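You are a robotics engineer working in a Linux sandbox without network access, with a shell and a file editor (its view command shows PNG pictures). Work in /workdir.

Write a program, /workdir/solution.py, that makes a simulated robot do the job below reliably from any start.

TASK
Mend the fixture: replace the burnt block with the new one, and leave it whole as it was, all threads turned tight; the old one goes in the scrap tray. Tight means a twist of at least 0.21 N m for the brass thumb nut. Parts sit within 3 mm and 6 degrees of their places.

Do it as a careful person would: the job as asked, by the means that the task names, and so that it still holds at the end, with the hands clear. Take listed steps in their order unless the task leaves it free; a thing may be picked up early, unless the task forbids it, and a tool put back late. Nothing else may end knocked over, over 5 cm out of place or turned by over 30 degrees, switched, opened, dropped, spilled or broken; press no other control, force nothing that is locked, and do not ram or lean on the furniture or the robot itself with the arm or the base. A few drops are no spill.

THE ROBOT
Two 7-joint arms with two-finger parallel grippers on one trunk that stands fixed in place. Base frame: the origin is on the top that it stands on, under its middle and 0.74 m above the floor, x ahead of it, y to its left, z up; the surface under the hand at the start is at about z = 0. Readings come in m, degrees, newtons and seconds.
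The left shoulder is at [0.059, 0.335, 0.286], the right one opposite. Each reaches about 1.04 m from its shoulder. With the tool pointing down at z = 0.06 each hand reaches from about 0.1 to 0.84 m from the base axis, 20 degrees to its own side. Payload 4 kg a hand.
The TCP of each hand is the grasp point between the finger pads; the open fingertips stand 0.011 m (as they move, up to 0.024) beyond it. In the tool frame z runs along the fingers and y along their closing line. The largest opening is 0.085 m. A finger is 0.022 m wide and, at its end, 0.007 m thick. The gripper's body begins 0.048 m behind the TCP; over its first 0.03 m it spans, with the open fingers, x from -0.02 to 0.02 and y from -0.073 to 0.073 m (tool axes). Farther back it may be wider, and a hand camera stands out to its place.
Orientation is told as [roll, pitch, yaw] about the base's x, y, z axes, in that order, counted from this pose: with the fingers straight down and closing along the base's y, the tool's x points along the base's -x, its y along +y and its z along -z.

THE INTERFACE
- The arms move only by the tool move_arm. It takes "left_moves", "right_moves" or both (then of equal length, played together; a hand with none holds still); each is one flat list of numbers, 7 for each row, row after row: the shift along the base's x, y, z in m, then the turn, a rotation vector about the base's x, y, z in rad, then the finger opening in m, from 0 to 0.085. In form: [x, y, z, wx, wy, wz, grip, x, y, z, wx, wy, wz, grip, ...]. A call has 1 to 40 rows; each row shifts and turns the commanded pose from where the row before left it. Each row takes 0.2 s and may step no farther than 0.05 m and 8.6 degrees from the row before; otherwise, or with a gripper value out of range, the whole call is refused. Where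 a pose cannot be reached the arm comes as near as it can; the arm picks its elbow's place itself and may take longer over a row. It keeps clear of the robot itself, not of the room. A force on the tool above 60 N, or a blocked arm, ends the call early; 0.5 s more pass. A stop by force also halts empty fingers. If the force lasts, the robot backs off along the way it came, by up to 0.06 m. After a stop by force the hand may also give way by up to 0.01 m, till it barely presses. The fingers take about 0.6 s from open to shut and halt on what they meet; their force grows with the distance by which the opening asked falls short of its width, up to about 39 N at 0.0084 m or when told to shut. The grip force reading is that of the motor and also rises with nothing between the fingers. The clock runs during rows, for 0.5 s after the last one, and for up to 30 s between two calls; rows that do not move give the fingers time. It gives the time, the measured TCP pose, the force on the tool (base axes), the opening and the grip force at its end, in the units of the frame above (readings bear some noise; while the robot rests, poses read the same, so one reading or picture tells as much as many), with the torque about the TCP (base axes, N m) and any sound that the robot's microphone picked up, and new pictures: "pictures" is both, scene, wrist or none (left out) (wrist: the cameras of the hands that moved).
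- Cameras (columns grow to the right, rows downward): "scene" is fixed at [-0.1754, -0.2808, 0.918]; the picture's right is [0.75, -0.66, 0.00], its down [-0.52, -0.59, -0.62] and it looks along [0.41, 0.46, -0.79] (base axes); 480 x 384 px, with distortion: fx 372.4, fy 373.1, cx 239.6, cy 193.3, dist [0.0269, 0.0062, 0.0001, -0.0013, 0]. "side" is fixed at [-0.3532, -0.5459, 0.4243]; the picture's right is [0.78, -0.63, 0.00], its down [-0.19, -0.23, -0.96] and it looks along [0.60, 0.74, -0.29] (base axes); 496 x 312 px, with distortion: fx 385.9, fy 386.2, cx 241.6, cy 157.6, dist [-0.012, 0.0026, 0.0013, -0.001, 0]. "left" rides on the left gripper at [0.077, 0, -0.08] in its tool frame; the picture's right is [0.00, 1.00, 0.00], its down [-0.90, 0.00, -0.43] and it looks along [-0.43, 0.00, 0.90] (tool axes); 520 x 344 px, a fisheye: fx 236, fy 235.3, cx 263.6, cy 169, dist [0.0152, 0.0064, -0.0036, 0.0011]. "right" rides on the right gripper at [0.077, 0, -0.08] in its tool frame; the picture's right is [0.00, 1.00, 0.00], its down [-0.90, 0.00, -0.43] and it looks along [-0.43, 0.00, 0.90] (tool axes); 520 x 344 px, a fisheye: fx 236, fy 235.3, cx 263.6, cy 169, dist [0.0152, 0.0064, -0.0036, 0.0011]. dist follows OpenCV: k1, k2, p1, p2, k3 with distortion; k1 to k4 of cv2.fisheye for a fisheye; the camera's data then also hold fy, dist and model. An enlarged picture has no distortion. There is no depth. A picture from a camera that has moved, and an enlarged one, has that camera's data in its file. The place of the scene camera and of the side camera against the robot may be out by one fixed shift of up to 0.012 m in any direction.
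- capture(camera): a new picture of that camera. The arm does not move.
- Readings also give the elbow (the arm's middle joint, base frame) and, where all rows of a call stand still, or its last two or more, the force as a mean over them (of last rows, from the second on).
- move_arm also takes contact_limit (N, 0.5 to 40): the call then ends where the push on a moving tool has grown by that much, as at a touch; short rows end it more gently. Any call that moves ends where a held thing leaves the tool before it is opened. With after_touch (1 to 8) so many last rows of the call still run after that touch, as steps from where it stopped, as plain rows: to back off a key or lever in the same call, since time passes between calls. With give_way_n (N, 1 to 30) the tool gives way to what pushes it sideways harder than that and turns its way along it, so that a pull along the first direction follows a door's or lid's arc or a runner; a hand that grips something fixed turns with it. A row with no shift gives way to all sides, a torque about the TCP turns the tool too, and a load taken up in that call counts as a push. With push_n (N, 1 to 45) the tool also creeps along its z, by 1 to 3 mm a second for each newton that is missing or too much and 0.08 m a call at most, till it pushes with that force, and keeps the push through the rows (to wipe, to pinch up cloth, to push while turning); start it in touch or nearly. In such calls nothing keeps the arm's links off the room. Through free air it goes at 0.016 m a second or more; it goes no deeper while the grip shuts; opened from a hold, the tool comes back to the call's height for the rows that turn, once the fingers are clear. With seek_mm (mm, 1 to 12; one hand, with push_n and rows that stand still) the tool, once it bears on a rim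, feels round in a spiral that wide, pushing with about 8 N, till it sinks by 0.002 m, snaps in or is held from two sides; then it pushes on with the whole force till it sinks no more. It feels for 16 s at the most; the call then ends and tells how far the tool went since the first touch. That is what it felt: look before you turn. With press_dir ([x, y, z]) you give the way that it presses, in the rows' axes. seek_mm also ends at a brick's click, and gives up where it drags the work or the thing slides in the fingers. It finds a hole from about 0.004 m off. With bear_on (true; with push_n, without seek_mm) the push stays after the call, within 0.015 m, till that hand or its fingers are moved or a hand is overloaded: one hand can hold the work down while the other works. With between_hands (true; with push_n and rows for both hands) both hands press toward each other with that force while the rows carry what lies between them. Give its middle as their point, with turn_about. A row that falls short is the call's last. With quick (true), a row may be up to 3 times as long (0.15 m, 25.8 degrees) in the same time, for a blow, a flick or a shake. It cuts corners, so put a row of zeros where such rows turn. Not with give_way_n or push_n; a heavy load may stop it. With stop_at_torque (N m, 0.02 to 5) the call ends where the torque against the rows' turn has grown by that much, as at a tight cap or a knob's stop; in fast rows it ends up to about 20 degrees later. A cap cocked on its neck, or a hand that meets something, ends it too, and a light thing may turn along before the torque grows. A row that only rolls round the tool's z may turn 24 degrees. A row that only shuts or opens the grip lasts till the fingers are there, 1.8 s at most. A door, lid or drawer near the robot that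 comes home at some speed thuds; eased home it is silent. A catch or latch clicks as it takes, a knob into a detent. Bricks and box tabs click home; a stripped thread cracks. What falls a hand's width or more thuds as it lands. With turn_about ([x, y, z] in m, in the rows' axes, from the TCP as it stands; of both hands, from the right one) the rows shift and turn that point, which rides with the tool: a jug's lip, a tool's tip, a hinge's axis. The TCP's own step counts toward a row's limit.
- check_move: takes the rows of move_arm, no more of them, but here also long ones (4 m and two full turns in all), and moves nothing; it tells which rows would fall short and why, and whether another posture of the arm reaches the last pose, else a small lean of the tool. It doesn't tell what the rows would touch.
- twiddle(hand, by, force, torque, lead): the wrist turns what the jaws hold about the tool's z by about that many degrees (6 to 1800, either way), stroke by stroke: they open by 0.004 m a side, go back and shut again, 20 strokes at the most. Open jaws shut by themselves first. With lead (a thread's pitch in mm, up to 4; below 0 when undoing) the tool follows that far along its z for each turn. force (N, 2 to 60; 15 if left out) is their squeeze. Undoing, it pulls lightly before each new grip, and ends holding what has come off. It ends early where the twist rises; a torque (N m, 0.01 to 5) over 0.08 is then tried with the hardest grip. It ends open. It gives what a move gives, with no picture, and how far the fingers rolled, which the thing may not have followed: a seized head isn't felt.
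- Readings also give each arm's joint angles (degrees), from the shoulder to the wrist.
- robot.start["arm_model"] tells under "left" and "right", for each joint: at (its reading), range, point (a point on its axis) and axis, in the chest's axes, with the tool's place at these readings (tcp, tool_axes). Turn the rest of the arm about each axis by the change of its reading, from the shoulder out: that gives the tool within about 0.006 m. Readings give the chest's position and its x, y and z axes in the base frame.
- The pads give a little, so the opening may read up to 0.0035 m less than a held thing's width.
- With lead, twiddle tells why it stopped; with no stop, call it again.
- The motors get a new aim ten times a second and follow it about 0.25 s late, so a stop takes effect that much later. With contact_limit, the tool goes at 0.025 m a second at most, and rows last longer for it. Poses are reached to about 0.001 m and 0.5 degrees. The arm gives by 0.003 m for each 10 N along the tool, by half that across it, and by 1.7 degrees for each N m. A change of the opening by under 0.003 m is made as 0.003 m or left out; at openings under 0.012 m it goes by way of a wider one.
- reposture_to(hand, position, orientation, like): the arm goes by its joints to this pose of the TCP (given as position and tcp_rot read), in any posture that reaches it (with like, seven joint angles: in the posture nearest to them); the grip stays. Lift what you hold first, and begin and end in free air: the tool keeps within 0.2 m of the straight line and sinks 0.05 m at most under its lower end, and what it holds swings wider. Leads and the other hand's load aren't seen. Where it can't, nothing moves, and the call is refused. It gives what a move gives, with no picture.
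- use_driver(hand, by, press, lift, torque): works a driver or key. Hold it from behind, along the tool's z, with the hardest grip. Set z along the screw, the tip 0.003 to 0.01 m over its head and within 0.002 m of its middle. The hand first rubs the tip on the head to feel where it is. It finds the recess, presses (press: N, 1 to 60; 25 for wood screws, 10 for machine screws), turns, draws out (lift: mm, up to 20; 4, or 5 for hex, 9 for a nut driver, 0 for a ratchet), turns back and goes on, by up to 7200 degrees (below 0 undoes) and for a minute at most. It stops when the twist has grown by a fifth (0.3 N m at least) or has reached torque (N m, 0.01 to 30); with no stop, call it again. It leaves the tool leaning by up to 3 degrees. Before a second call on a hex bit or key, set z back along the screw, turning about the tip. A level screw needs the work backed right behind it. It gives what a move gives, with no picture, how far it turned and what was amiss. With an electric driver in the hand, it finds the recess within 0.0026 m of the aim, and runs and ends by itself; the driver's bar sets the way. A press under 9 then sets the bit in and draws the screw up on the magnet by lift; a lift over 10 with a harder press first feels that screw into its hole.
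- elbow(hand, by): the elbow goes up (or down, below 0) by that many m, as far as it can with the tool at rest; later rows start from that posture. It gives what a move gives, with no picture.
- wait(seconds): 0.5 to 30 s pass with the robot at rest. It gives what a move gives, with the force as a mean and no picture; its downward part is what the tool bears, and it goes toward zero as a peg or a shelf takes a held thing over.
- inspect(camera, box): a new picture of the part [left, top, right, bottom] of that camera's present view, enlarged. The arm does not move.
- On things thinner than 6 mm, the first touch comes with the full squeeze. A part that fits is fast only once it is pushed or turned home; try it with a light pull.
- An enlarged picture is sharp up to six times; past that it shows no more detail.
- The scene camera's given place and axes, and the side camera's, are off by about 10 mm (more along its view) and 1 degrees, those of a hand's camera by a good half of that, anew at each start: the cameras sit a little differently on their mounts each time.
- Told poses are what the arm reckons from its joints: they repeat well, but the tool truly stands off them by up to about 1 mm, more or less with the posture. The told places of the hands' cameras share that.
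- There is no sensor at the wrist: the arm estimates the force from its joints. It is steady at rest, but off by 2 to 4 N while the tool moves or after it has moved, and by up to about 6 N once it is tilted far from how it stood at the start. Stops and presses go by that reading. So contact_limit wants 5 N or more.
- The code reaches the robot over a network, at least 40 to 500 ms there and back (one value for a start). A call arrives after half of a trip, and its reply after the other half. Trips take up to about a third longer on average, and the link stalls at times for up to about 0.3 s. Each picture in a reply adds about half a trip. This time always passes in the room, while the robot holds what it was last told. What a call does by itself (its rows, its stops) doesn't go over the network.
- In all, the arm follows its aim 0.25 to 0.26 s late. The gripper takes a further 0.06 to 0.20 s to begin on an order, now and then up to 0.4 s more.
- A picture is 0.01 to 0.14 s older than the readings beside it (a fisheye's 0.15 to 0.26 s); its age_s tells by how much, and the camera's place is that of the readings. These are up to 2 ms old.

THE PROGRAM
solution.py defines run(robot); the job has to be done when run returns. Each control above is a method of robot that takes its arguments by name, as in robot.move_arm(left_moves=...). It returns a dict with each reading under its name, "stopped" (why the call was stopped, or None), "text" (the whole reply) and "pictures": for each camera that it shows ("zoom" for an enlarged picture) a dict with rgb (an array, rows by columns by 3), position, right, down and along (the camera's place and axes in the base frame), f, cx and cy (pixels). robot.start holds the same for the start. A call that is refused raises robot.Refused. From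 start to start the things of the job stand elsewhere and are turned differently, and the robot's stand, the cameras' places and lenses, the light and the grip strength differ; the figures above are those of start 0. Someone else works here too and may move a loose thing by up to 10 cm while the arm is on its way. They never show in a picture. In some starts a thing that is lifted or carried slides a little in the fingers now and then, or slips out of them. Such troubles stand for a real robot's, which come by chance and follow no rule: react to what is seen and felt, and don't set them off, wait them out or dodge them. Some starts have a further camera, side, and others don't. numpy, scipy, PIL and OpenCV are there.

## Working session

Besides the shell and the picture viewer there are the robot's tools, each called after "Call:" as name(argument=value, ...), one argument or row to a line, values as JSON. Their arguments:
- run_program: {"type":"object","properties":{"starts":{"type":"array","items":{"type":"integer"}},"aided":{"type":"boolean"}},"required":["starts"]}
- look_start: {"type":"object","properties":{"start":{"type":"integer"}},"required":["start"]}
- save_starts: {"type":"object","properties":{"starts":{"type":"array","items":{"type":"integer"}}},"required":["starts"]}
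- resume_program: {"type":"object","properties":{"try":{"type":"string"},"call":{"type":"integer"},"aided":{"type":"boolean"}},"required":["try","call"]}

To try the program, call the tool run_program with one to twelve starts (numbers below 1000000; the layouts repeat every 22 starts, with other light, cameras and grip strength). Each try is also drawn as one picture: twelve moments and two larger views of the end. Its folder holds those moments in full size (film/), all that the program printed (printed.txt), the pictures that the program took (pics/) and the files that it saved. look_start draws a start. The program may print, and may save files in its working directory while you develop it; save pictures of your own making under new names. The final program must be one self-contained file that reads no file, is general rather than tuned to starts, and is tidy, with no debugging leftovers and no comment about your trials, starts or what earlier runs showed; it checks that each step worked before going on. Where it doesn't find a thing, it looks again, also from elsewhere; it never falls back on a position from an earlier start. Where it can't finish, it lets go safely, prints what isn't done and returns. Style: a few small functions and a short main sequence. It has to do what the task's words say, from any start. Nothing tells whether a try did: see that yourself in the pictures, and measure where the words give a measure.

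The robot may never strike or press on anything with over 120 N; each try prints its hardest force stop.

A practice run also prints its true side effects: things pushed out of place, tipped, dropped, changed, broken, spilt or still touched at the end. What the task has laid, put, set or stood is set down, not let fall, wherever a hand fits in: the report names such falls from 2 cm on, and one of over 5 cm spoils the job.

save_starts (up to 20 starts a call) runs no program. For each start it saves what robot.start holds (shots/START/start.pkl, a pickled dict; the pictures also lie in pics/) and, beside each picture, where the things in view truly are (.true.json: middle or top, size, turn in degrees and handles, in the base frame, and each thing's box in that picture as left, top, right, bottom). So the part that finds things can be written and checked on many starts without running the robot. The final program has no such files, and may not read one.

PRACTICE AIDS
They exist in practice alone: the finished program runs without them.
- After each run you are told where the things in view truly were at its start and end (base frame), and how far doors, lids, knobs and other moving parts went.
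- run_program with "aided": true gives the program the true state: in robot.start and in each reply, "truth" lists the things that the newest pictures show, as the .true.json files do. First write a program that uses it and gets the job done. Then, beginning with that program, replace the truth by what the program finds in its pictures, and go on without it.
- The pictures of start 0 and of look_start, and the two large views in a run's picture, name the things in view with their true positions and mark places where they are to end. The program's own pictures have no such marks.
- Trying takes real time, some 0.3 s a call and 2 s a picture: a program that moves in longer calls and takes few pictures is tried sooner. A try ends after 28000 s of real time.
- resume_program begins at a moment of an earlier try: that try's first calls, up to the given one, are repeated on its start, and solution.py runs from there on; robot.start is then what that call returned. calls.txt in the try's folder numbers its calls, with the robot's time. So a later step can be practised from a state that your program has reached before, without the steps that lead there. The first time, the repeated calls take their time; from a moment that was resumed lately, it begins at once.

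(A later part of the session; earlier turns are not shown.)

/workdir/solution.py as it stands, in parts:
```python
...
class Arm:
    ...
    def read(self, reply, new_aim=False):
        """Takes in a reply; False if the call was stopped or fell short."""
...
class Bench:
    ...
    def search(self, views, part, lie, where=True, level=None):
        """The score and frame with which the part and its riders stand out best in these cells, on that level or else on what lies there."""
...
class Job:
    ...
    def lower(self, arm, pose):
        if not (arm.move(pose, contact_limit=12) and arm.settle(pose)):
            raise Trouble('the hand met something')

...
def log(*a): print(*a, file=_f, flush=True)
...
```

```bash
cd /workdir; grep -n -E "TROUBLE|FOUND|^plan|==|left the tool" runs/036_start215/log.txt | sed -n '/nest plate/,$p' | cut -c1-230 | head -70; cat dev/pics.py; ls runs/036_start215/pics/*.png | wc -l
```

```text
306:== bring nest plate 729.5
307:plan 4 right from [ 0.22  0.13  0.1   0.    0.   -1.9 ] to [ 0.08  0.15  0.02  0.    0.   -2.09]
321:   r 293 761.5 [122. 148. 166.] [   0.1    0.1 -122.9] F [-0.3 -1.2 -1. ] T -0.15 o 44.0 0.0 q [ 78  32  -7  92   5  57 -29] stopped in row 6 (right hand): the held thing left the tool heard: thud
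322:TROUBLE the arm was stopped on its way | nest plate [122 148 150] lean 0 e [  16.    21.  -123.6] yaw 7.9 tilt 63
325:== bring nest plate 763.9
326:== find nest plate 763.9
361:TROUBLE the nest plate lies upside down | nest plate [122 148   6] lean 0 e [16. 21. 20.] yaw 65.0 tilt 63
364:== bring nest plate 831.9
365:== find nest plate 831.9
395:TROUBLE the nest plate is not to be seen | nest plate [122 148   6] lean 0 e [16. 21. 20.] yaw 65.0 tilt 63
398:== bring nest plate 891.8
399:== find nest plate 891.8
431:FOUND nest plate [138 169  26] lean 63 e [ 0.2  0.3 -0.2] yaw -0.2 tilt 63
432:plan 4 none
433:plan 480 none
434:== drag nest plate 946.9
442:TROUBLE there is no way to move the nest plate | nest plate [138 169  26] lean 63 e [-18.8   8.3  -1.2] yaw -0.2 tilt 108
445:== bring nest plate 970.7
446:== find nest plate 970.7
477:TROUBLE the nest plate lies upside down | nest plate [138 169  26] lean 63 e [-38.8  18.3 -20.2] yaw -0.2 tilt 180
480:== bring nest plate 1028.9
481:== find nest plate 1028.9
514:TROUBLE the nest plate lies upside down | nest plate [138 169  26] lean 63 e [-38.8  18.3 -20.2] yaw -0.2 tilt 180
517:== bring nest plate 1090.7
518:== find nest plate 1090.7
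548:TROUBLE the nest plate lies upside down | nest plate [138 169  26] lean 63 e [-38.8  18.3 -20.2] yaw -0.2 tilt 180
551:== bring nest plate 1150.0
552:== find nest plate 1150.0
584:TROUBLE the nest plate lies upside down | nest plate [138 169  26] lean 63 e [-38.8  18.3 -20.2] yaw -0.2 tilt 180
587:== bring nest plate 1209.1
588:== find nest plate 1209.1
619:TROUBLE the nest plate lies upside down | nest plate [138 169  26] lean 63 e [-38.8  18.3 -20.2] yaw -0.2 tilt 180
622:== bring nest plate 1273.0
623:== find nest plate 1273.0
657:TROUBLE the nest plate lies upside down | nest plate [138 169  26] lean 63 e [-38.8  18.3 -20.2] yaw -0.2 tilt 180
660:== bring nest plate 1336.7
661:== find nest plate 1336.7
694:TROUBLE the nest plate lies upside down | nest plate [138 169  26] lean 63 e [-38.8  18.3 -20.2] yaw -0.2 tilt 180
697:== bring nest plate 1399.6
698:== find nest plate 1399.6
729:TROUBLE the nest plate lies upside down | nest plate [138 169  26] lean 63 e [-38.8  18.3 -20.2] yaw -0.2 tilt 180
732:== bring nest plate 1460.1
733:== find nest plate 1460.1
766:TROUBLE the nest plate lies upside down | nest plate [138 169  26] lean 63 e [-38.8  18.3 -20.2] yaw -0.2 tilt 180
769:== bring nest plate 1520.3
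770:== find nest plate 1520.3
800:TROUBLE the nest plate lies upside down | nest plate [138 169  26] lean 63 e [-38.8  18.3 -20.2] yaw -0.2 tilt 180
803:== bring nest plate 1575.8
804:== find nest plate 1575.8
837:TROUBLE the nest plate lies upside down | nest plate [138 169  26] lean 63 e [-38.8  18.3 -20.2] yaw -0.2 tilt 180
840:== bring nest plate 1636.8
841:== find nest plate 1636.8
869:TROUBLE the nest plate lies upside down | nest plate [138 169  26] lean 63 e [-38.8  18.3 -20.2] yaw -0.2 tilt 180
872:== bring nest plate 1692.0
873:== find nest plate 1692.0
905:TROUBLE the nest plate lies upside down | nest plate [138 169  26] lean 63 e [-38.8  18.3 -20.2] yaw -0.2 tilt 180
908:== bring nest plate 1750.6
909:== find nest plate 1750.6
939:TROUBLE the nest plate lies upside down | nest plate [138 169  26] lean 63 e [-38.8  18.3 -20.2] yaw -0.2 tilt 180
942:== bring nest plate 1807.2
943:== find nest plate 1807.2
977:TROUBLE the nest plate lies upside down | nest plate [138 169  26] lean 63 e [-38.8  18.3 -20.2] yaw -0.2 tilt 180
980:== bring nest plate 1868.2
981:== find nest plate 1868.2
1013:TROUBLE the nest plate lies upside down | nest plate [138 169  26] lean 63 e [-38.8  18.3 -20.2] yaw -0.2 tilt 180
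1016:== bring nest plate 1926.2
1017:== find nest plate 1926.2
1047:TROUBLE the nest plate lies upside down | nest plate [138 169  26] lean 63 e [-38.8  18.3 -20.2] yaw -0.2 tilt 180
1050:== bring nest plate 1983.6
1051:== find nest plate 1983.6
import sys,glob,cv2,numpy as np
fs=sorted(glob.glob(sys.argv[1]+'/pics/*.png'))[int(sys.argv[2]):int(sys.argv[3])]
ims=[]
for f in fs:
    im=cv2.imread(f); s=180/im.shape[0]; im=cv2.resize(im,None,fx=s,fy=s)
    c=np.zeros((180,200,3),np.uint8); w=min(200,im.shape[1]); x=(im.shape[1]-w)//2; c[:,:w]=im[:,x:x+w]
    cv2.putText(c,f.split('/')[-1][:-4],(2,12),0,0.4,(0,0,255),1); ims.append(c)
while len(ims)%8: ims.append(np.zeros((180,200,3),np.uint8))
cv2.imwrite('/workdir/dev/v.png',np.vstack([np.hstack(ims[i:i+8]) for i in range(0,len(ims),8)]))
174
```

```bash
cd /workdir; python3 - <<'E'
import glob,re,os,collections
n=0; C=collections.Counter()
for d in sorted(glob.glob('runs/0*_start*')):
    f=d+'/log.txt'
    if not os.path.exists(f): continue
    src=open(d+'/solution.py').read()
    if 'forced' in src.lower() or 'EPIS' in src or 'def drop' in src: continue
    L=open(f).read().split('\n')
    if not any('twiddle' in l or 'left the tool' in l for l in L): continue
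    n+=1
    for i,l in enumerate(L):
        if 'left the tool' in l:
            nxt=[x for x in L[i:i+8] if x.startswith('TROUBLE')]
            s=nxt[0].split('|')[-1] if nxt else '?'
            m=re.search(r'\[([^\]]*)\]',l)
            C[s.split('[')[0].strip()]+=1
            if 'plate' in s or 'bar' in s or '?' in s: print(d[5:],m.group(0),s[:100], '|', open(d+'/printed.txt').read().strip().split('\n')[-2:][0][:70])
print(n,C)
E
```

```text
016_start0 [219.3 250.1 123.9] TROUBLE the nest plate did not come away | DROP nest plate 0.124
025_start26 [199.9 577.2 136.7]  nest plate [200 577 120] lean 0 e [  1.1  -0.3 -37.3] yaw 0.1 tilt 0 | DROP nest plate pick [0.1999 0.5772 0.1367]
028_start76 [ 208.1 -452.1  103.8]  nest plate [ 204 -449   86] lean 0 e [  2.1 -13.9 -80.1] yaw -8.9 tilt 0 | DROP nest plate put [ 0.2081 -0.4521  0.1038]
036_start214 [283.1 148.1 100.6]  nest plate [283 148  84] lean 0 e [  8.9   2.9 -78.2] yaw 0.5 tilt 0 | DROP nest plate put [0.2702 0.2178 0.1166]
036_start214 [270.2 217.8 116.6]  nest plate [270 218 100] lean 0 e [ 10.8  -3.8 -86.2] yaw -2.9 tilt 5 | DROP nest plate put [0.2702 0.2178 0.1166]
036_start215 [122. 148. 166.]  nest plate [122 148 150] lean 0 e [  16.    21.  -123.6] yaw 7.9 tilt 63 | The fixture is not mended: the nest plate lies upside down
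036_start227 [ 285.5 -163.6  112.5]  press bar [ 286 -164   95] lean 0 e [ -8.5   7.6 -82.1] yaw 11.2 tilt 0 | DROP press bar put [ 0.2855 -0.1636  0.1125]
44 Counter({'nest plate': 5, 'thumb nut': 4, 'TROUBLE the arm was stopped on its way': 2, 'TROUBLE the nest plate did not come away': 1, 'new block': 1, 'spacer': 1, 'press bar': 1})
```

```bash
cd /workdir; cat dev/drop3.py; echo ------; cat dev/drop.py; echo -----; cat dev/kin.py; python3 dev/pics.py runs/036_start215 38 78
```

```text
# ---- drops into the strip behind the fixture (dev only) ----
_put = Job.put
def put(job, arm, part, goal, on):
    if not STATE.pop('armed', 0): return _put(job, arm, part, goal, on)
    b, rng = job.bench, STATE['rng']; b.update(part, 0.016); c = job.base.frame[:2, 3]
    ok = (b.heights == 0) & (b.places[..., 0] > c[0] + 0.03) & (abs(b.places[..., 1] - c[1]) < 0.11) & (b.places[..., 0] < 0.35) & (ndimage.distance_transform_edt(b.fixed == 0) * b.CELL < 0.07)
    if not ok.any(): return _put(job, arm, part, goal, on)
    xy = b.places[ok][rng.integers(ok.sum())]; job.shunned = []
    job.travel(arm, job.upright(arm, shift(*xy, 0.11), 0, 0.002)); arm.move(arm.aim, arm.aim)
    arm.grip(arm.gap + 0.024); arm.move(arm.aim, arm.aim, arm.aim); arm.grip(0.005); STATE['dropped'] = 1; log('FORCED', part.name, arm.pose[:3].round(3)); raise Trouble('forced')
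Job.put = put
_insist = Job.insist
def insist(job, step, part, *where):
    STATE.setdefault('rng', np.random.default_rng(int(job.robot.start['pictures']['scene']['rgb'].sum())))
    STATE.update(armed=step.__name__ == 'bring', dropped=0, first=None, bold=0); n = len(STATE.setdefault('troubles', [])); t = STATE['t']
    try: _insist(job, step, part, *where); out = 'ok'
    except Trouble as e:
        out = 'FAIL'; job.let_go()
        if part.on in job.arms: part.note(part.frame)
    if STATE['dropped'] or len(STATE['troubles']) > n: log('OUT', out, 'caution', job.caution, round(STATE['t'] - t), '|', STATE['first'], '|', [x.replace(part.name, '')[4:22] for x in STATE['troubles'][n + STATE['dropped']:]][:7], 'END', show(part)[len(part.name):])
    return out == 'ok'
Job.insist = insist
def _first(out, job, part):
    if not STATE.get('first'): STATE['first'] = show(part)[len(part.name):]
wrap_method(Job, 'find', after=_first)

def _run(robot):
    job = Job(robot); job.survey(); job.insist(job.calibrate, job.base, job.main); job.keep_room()
    for nut in job.nuts:
        while STATE['t'] < 1700 and job.insist(job.bring, nut): pass
    job.retire()
------

# ---- forced drops (dev only) ----
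CHANCE = {'thumb nut': 0.3, 'spacer': 0.3, 'nest plate': 0.75, 'press bar': 0.0, 'new block': 0.9, 'burnt block': 0.7}
_get = Spy.__getattr__
def _getattr(s, name):
    call = _get(s, name)
    if name != 'move_arm': return call
    def move(**k):
        key = [n for n in k if n.endswith('_moves')][0]; rows = np.reshape(k[key], (-1, 7))
        if not STATE.get('armed') or STATE['tag'] not in ('put', 'pick') or STATE['part'].on not in STATE['job'].arms: return call(**k)
        if STATE['rng'].random() > (0.45 if len(rows) > 3 and 'contact_limit' not in k else 0.15): return call(**k)
        STATE['armed'] = 0; gap = rows[0, 6]; rows = np.vstack([rows, [[0] * 6 + [gap]] * 3])[:int(STATE['rng'].integers(1, len(rows) + 1)) + 3].copy(); rows[-3:, 6] = min(gap + 0.022, 0.085)
        if 'contact_limit' in k: rows[-3:, :6] = 0
        call(**{key: rows.ravel().tolist()}); reply = dict(call(**{key: [0.0] * 6 + [gap]})); reply['stopped'] = 'the held thing left the tool'
        log('FORCED', STATE['part'].name, np.round(reply[key[:-5] + 'position'], 3)); STATE['dropped'] = 1
        return reply
    return move
Spy.__getattr__ = _getattr
_insist = Job.insist
def insist(job, step, part, *where):
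    if step.__name__ == 'tighten': return
    rng = STATE.setdefault('rng', np.random.default_rng(int(job.robot.start['pictures']['scene']['rgb'].sum()) + SEED))
    STATE.update(armed=step.__name__ == 'bring' and rng.random() < CHANCE[part.name], dropped=0, first=None); n = len(STATE.setdefault('troubles', [])); t = STATE['t']
    try: _insist(job, step, part, *where); out = 'ok'
    except Trouble as e:
        out = 'FAIL'; job.let_go()
        if part.on in job.arms: part.note(part.frame)
    if STATE['dropped'] or len(STATE['troubles']) > n: log('OUT', out, part.name, 'back' if where else 'off', 'drop' * STATE['dropped'], round(STATE['t'] - t), '|', STATE['first'], '|', [x.replace(part.name, '')[:24] for x in STATE['troubles'][n + STATE['dropped']:]][:5], 'END', show(part)[len(part.name):])
    if out == 'FAIL': raise Trouble('stop')
Job.insist = insist
def _first(out, job, part):
    if not STATE.get('first'): STATE['first'] = show(part)[len(part.name):]
wrap_method(Job, 'find', after=_first)
SEED = 3
-----
import numpy as np, pickle
from scipy.spatial.transform import Rotation as Rot
R0=np.diag([-1.,1,-1])
def rot(a,t):
    K=np.array([[0,-a[2],a[1]],[a[2],0,-a[0]],[-a[1],a[0],0]])
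    return np.eye(3)+np.sin(t)*K+(1-np.cos(t))*K@K
class Kin:
    def __init__(s,st,h):
        m=st['arm_model'][h]; c=np.array(st['chest position'])
        s.at=np.radians(m['at']); s.P=np.array(m['point'])+c; s.A=np.array(m['axis']); s.A/=np.linalg.norm(s.A,axis=1)[:,None]
        s.tcp=np.array(m['tcp'])+c; s.R=np.array(m['tool_axes']).T; s.lim=np.radians(m['range'])
    def fk(s,q):
        R=np.eye(3); t=np.zeros(3); P=[];A=[]
        for i in range(7):
            P.append(R@s.P[i]+t); A.append(R@s.A[i])
            r=rot(s.A[i],q[i]-s.at[i]); t=t+R@(s.P[i]-r@s.P[i]); R=R@r
        return R@s.tcp+t,R@s.R,np.array(P),np.array(A)
    def jac(s,q):
        p,R,P,A=s.fk(q)
        return p,R,np.vstack([np.cross(A,p-P).T,A.T])
    def step(s,q,p1,R1,n=6):
        for _ in range(n):
            p,R,J=s.jac(q)
            e=np.r_[p1-p,Rot.from_matrix(R1@R.T).as_rotvec()]
            q=q+np.linalg.pinv(J)@e
        return q
if __name__=='__main__':
    np.set_printoptions(precision=1,suppress=True)
    st=pickle.load(open('shots/0/start.pkl','rb'))
    k=Kin(st,'right')
    for q0,d,qq in [([48.4, 48.3, -52.6, 81.2, 39.3, 70.0, 140.7],-270,[107.3, 47.5, 59.6, 84.4, -42.1, 72.0, -67.2]),([107.3, 47.5, 59.6, 84.4, -42.1, 72.0, -67.2],270,[43.5, 55.7, -68.6, 81.0, 52.2, 77.9, 132.4]),([59.8, 70.1, -67.5, 35.4, 60.7, 93.6, 153.8],-290,[85.0, 62.6, 43.3, 38.0, -37.9, 87.9, -104.0])]:
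        q=np.radians(q0); p,R,P,A=k.fk(q); print(p*1000,P[3]*1000)
        for a in np.linspace(0,d,31)[1:]:
            q=k.step(q,p,rot([0,0,1],np.radians(a))@R)
        print(np.degrees(q),qq)
    q=np.radians([51.5, 25.4, 2.1, 74.6, -0.9, 80.0, 130.6]); p,R,P,A=k.fk(q)
    for p1,y,qq in [([0.25,0.1,0.3],66,[56.6, 23.6, -14.5, 78.9, 5.9, 78.2, 174.8]),([0.19,0.181,0.2],66,[66.7, 35.5, -15.5, 78.4, 9.7, 67.3, 162.7])]:
        p,R,_,_=k.fk(q); w=Rot.from_matrix(rot([0,0,1],np.radians(y))@R0@R.T).as_rotvec()
        for a in np.linspace(0,1,11)[1:]:
            q=k.step(q,p+a*(np.array(p1)-p),Rot.from_rotvec(a*w).as_matrix()@R)
        print(np.degrees(q),qq); q=np.radians(qq)
```

View /workdir/dev/v.png

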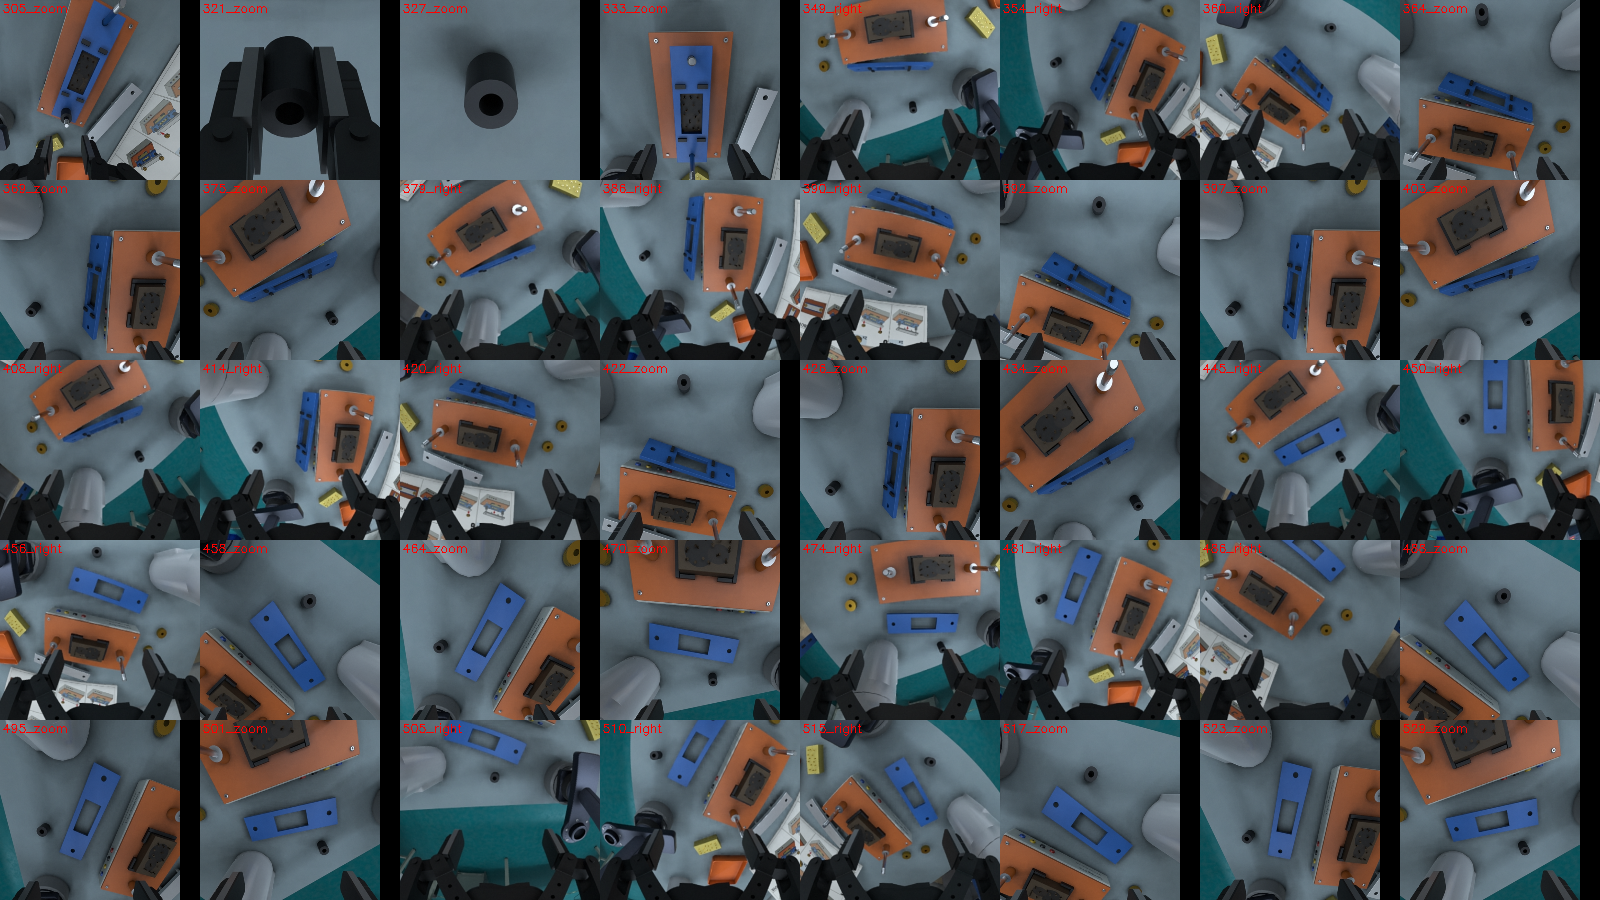

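```bash
cd /workdir; grep -H -E "^OUT.*(press bar|nest plate).* drop " runs/0*/log.txt | sed 's/runs\///; s/\/log.txt//' | cut -c1-270; cat dev/drop2.py | head -30; sed -n 286,306p solution.py
```

```text
024_start6:OUT ok press bar off drop 88 |  [ 266 -252   13] lean 0 e [14.4 12.6 -0. ] yaw 0.3 tilt 0 | []
024_start7:OUT FAIL nest plate back drop 336 |  [131   5   6] lean 0 e [ 0.4 -0.3  0. ] yaw -0.2 tilt 0 | ['there is no way to move ', 'there is no way to move ', 'there is no way to move ', 'there is no way to move ', 'there is no way to move ']
026_start30:OUT ok press bar off drop 387 |  [266 139  -3] lean 3 e [-1.1 -0.5 15.6] yaw 0.3 tilt 180 | ['the  is not to be seen', 'the  is not where it was', 'the  is not to be seen', 'the  is not to be seen', 'the  does not rest where']
026_start35:OUT FAIL press bar off drop 420 | None | ['the  is not to be seen', 'the  is not to be seen', 'the  is not to be seen', 'the  is not to be seen', 'the  is not to be seen']
026_start35:OUT FAIL nest plate back drop 211 |  [184 119  73] lean 40 e [0.8 0.3 0.4] yaw -0.1 tilt 39 | ['the arm was stopped on i', 'the arm was stopped on i', 'the fingers missed the ', 'the arm was stopped on i', 'the arm was stopped on i']
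026_start37:OUT ok press bar back drop 104 |  [273 335  13] lean 0 e [-0.7  1.2 -0. ] yaw 0.1 tilt 0 | []
026_start41:OUT FAIL press bar off drop 410 |  [124 117  -3] lean 2 e [ 43.7 -88.5 115.3] yaw 1.8 tilt 0 | ['there is no way to move ', 'there is no way to move ', 'there is no way to move ', 'there is no way to move ', 'there is no way to move ']
026_start41:OUT FAIL nest plate off drop 365 |  [203 -99  23] lean 49 e [-35.2 126.6  59.6] yaw 30.8 tilt 0 | ['there is no way to move ', 'the  is not to be seen', 'the  is not to be seen', 'there is no way to move ', 'there is no way to move ']
026_start54:OUT FAIL nest plate off drop 532 |  [ 100 -153    6] lean 0 e [0.6 0.  0. ] yaw -0.6 tilt 0 | ['the fingers missed the ', 'the fingers missed the ', 'the fingers missed the ', 'the fingers missed the ', 'the fingers missed the ']
029_start66:OUT FAIL press bar off drop 1038 |  [380 122  11] lean 49 e [-75.2  87.6  10.5] yaw -31.0 tilt 119 | ['the  is not to be seen', 'the  is not to be seen', 'there is no way to move ', 'the  is not to be seen', 'the  is not to be seen']
029_start67:OUT FAIL press bar off drop 938 |  [347 -16  -2] lean 1 e [-135.1  -28.7  114.4] yaw -14.6 tilt 0 | ['there is no way to move ', 'there is no way to move ', 'there is no way to move ', 'there is no way to move ', 'there is no way to move ']
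029_start68:OUT ok press bar off drop 98 |  [266 604  13] lean 0 e [ 0.9  1.4 -0. ] yaw -0.4 tilt 0 | []
029_start73:OUT ok press bar off drop 588 |  [327 168  -3] lean 1 e [ 0.3  0.5 16.4] yaw 0.2 tilt 180 | ['there is no way to move ', 'the  is not to be seen', 'the  is not to be seen', 'the  is not to be seen', 'the  is not to be seen']
029_start74:OUT FAIL press bar off drop 864 |  [379 -79  11] lean 49 e [-141.4   43.7   91.5] yaw 57.7 tilt 90 | ['the  is not to be seen', 'the  is not to be seen', 'there is no way to move ', 'the  is not to be seen', 'the  is not to be seen']
029_start79:OUT ok nest plate off drop 377 |  [87 22 19] lean 8 e [-0.6 -0.3 -1.3] yaw -0.7 tilt 7 | ['there is no way to move ', 'there is no way to move ', 'there is no way to move ', 'there is no way to move ']
029_start86:OUT FAIL nest plate off drop 805 |  [161  76 115] lean 12 e [-0.5  0.7  0.7] yaw 0.1 tilt 10 | ['the  is not to be seen', 'the  is not to be seen', 'the arm was stopped on i', 'the  is not to be seen', 'there is no way to move ']
031_start112:OUT ok nest plate back drop 98 |  [299 525   6] lean 0 e [-0.4 -0.4  0. ] yaw 0.0 tilt 0 | []
031_start113:OUT FAIL nest plate off drop 1163 |  [278 536  10] lean 1 e [ 0.5  0.7 -4.5] yaw 0.2 tilt 180 | ['there is no way to move ', 'there is no way to move ', 'there is no way to move ', 'the  does not rest where', 'the  does not rest where']
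031_start117:OUT ok nest plate off drop 122 |  [187   8  54] lean 33 e [ 1.9 -0.3 -0.3] yaw -0.1 tilt 33 | []
031_start117:OUT ok nest plate back drop 135 |  [127 120   6] lean 0 e [ 0.9 -0.2  0. ] yaw 0.1 tilt 0 | []
031_start120:OUT ok nest plate off drop 258 |  [ 105 -140    6] lean 0 e [-1.3  0.1  0. ] yaw 0.1 tilt 0 | ['there is no way to move ', 'the fingers missed the ']
031_start120:OUT ok nest plate back drop 106 |  [204 -86  71] lean 0 e [-0.8 -0.3  0. ] yaw -0.4 tilt 0 | []
031_start123:OUT ok nest plate back drop 127 |  [218 119  71] lean 0 e [ 0.6 -0.6  0. ] yaw -0.3 tilt 0 | []
031_start124:OUT ok nest plate off drop 96 |  [136 -42   6] lean 0 e [-0.8  0.5  0. ] yaw -0.2 tilt 0 | []
031_start124:OUT ok nest plate back drop 752 |  [204  21  57] lean 2 e [-0.6  0.4  0.6] yaw -0.3 tilt 0 | ['the fingers missed the ', 'the fingers missed the ', 'there is no way to move ', 'the  is not to be seen', 'the  is not to be seen']
031_start126:OUT ok nest plate off drop 116 |  [154 147  82] lean 0 e [ 1.6 -1.9  1. ] yaw 0.5 tilt 0 | []
031_start129:OUT ok nest plate off drop 99 |  [168  30  82] lean 0 e [-1.3  0.1  1. ] yaw 0.0 tilt 0 | []

# ---- forced drops (dev only) ----
CHANCE = {'thumb nut': 1, 'spacer': 1, 'press bar': 0.0, 'new block': 0, 'fixture base': 0}
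_get = Spy.__getattr__
def _getattr(s, name):
    call = _get(s, name)
    if name != 'move_arm': return call
    def move(**k):
        key = [n for n in k if n.endswith('_moves')][0]; rows = np.reshape(k[key], (-1, 7))
        if not STATE.get('armed') or STATE['tag'] not in ('put', 'pick') or STATE['part'].on not in STATE['job'].arms: return call(**k)
        if STATE['rng'].random() > (0.45 if len(rows) > 3 and 'contact_limit' not in k else 0.15): return call(**k)
        STATE['armed'] = 0; gap = rows[0, 6]; rows = np.vstack([rows, [[0] * 6 + [gap]] * 3])[:int(STATE['rng'].integers(1, len(rows) + 1)) + 3].copy(); rows[-3:, 6] = min(gap + 0.022, 0.085)
        if 'contact_limit' in k: rows[-3:, :6] = 0
        call(**{key: rows.ravel().tolist()}); reply = dict(call(**{key: [0.0] * 6 + [gap]})); reply['stopped'] = 'the held thing left the tool'
        log('FORCED', STATE['part'].name, np.round(reply[key[:-5] + 'position'], 3)); STATE['dropped'] = 1
        return reply
    return move
Spy.__getattr__ = _getattr
_insist = Job.insist
def insist(job, step, part, *where):
    if step.__name__ == 'tighten': return
    rng = STATE.setdefault('rng', np.random.default_rng(int(job.robot.start['pictures']['scene']['rgb'].sum()) + SEED))
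    STATE.update(armed=step.__name__ == 'bring' and rng.random() < CHANCE[part.name], dropped=0, first=None); n = len(STATE.setdefault('troubles', [])); t = STATE['t']
    try: _insist(job, step, part, *where); out = 'ok'
    except Trouble as e:
        out = 'FAIL'; job.let_go()
        if part.on in job.arms: part.note(part.frame)
    if STATE['dropped'] or len(STATE['troubles']) > n: log('OUT', out, part.name, 'back' if where else 'off', 'drop' * STATE['dropped'], round(STATE['t'] - t), '|', STATE['first'], '|', [x.replace(part.name, '')[:24] for x in STATE['troubles'][n + STATE['dropped']:]][:5], 'END', show(part)[len(part.name):])
    if out == 'FAIL': raise Trouble('stop')
Job.insist = insist
        return np.mean([edge[3] * (abs(view.misfit(edge, at)) < 0.0007) for view, edge in edges]), at

    def refit(self, views, at, free=(0, 1, 5), tries=12):
        """The same, tried again from scattered frames as long as much of the outline stays unseen."""
        found = first = self.fit(views, at, free)
        for _ in range(tries):
            if found[0] < 0.75:
                jump = RANDOM.normal(0, [0.012, 0.012, 0.008, 0.3, 0.3, 0.15])[list(free)]
                found = best([found, self.fit(views, moved(found[1], jump, free), free)])
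        return found if found[0] > first[0] + 0.08 else first


class View:
    """A picture of a hand camera, its colours counted against the bench's."""

    def __init__(self, picture, arm):
        self.picture, self.told = picture, np.eye(4)
        self.told[:3] = np.array([picture[key] for key in ('right', 'down', 'along', 'position')]).T
        self.camera = self.told @ arm.mount
        self.rgb = cv2.GaussianBlur(picture['rgb'].astype(np.float32), (0, 0), 0.8)
        tint = np.log((self.rgb + 6) / (arm.bench_colour + 6)).astype(np.float32)
```

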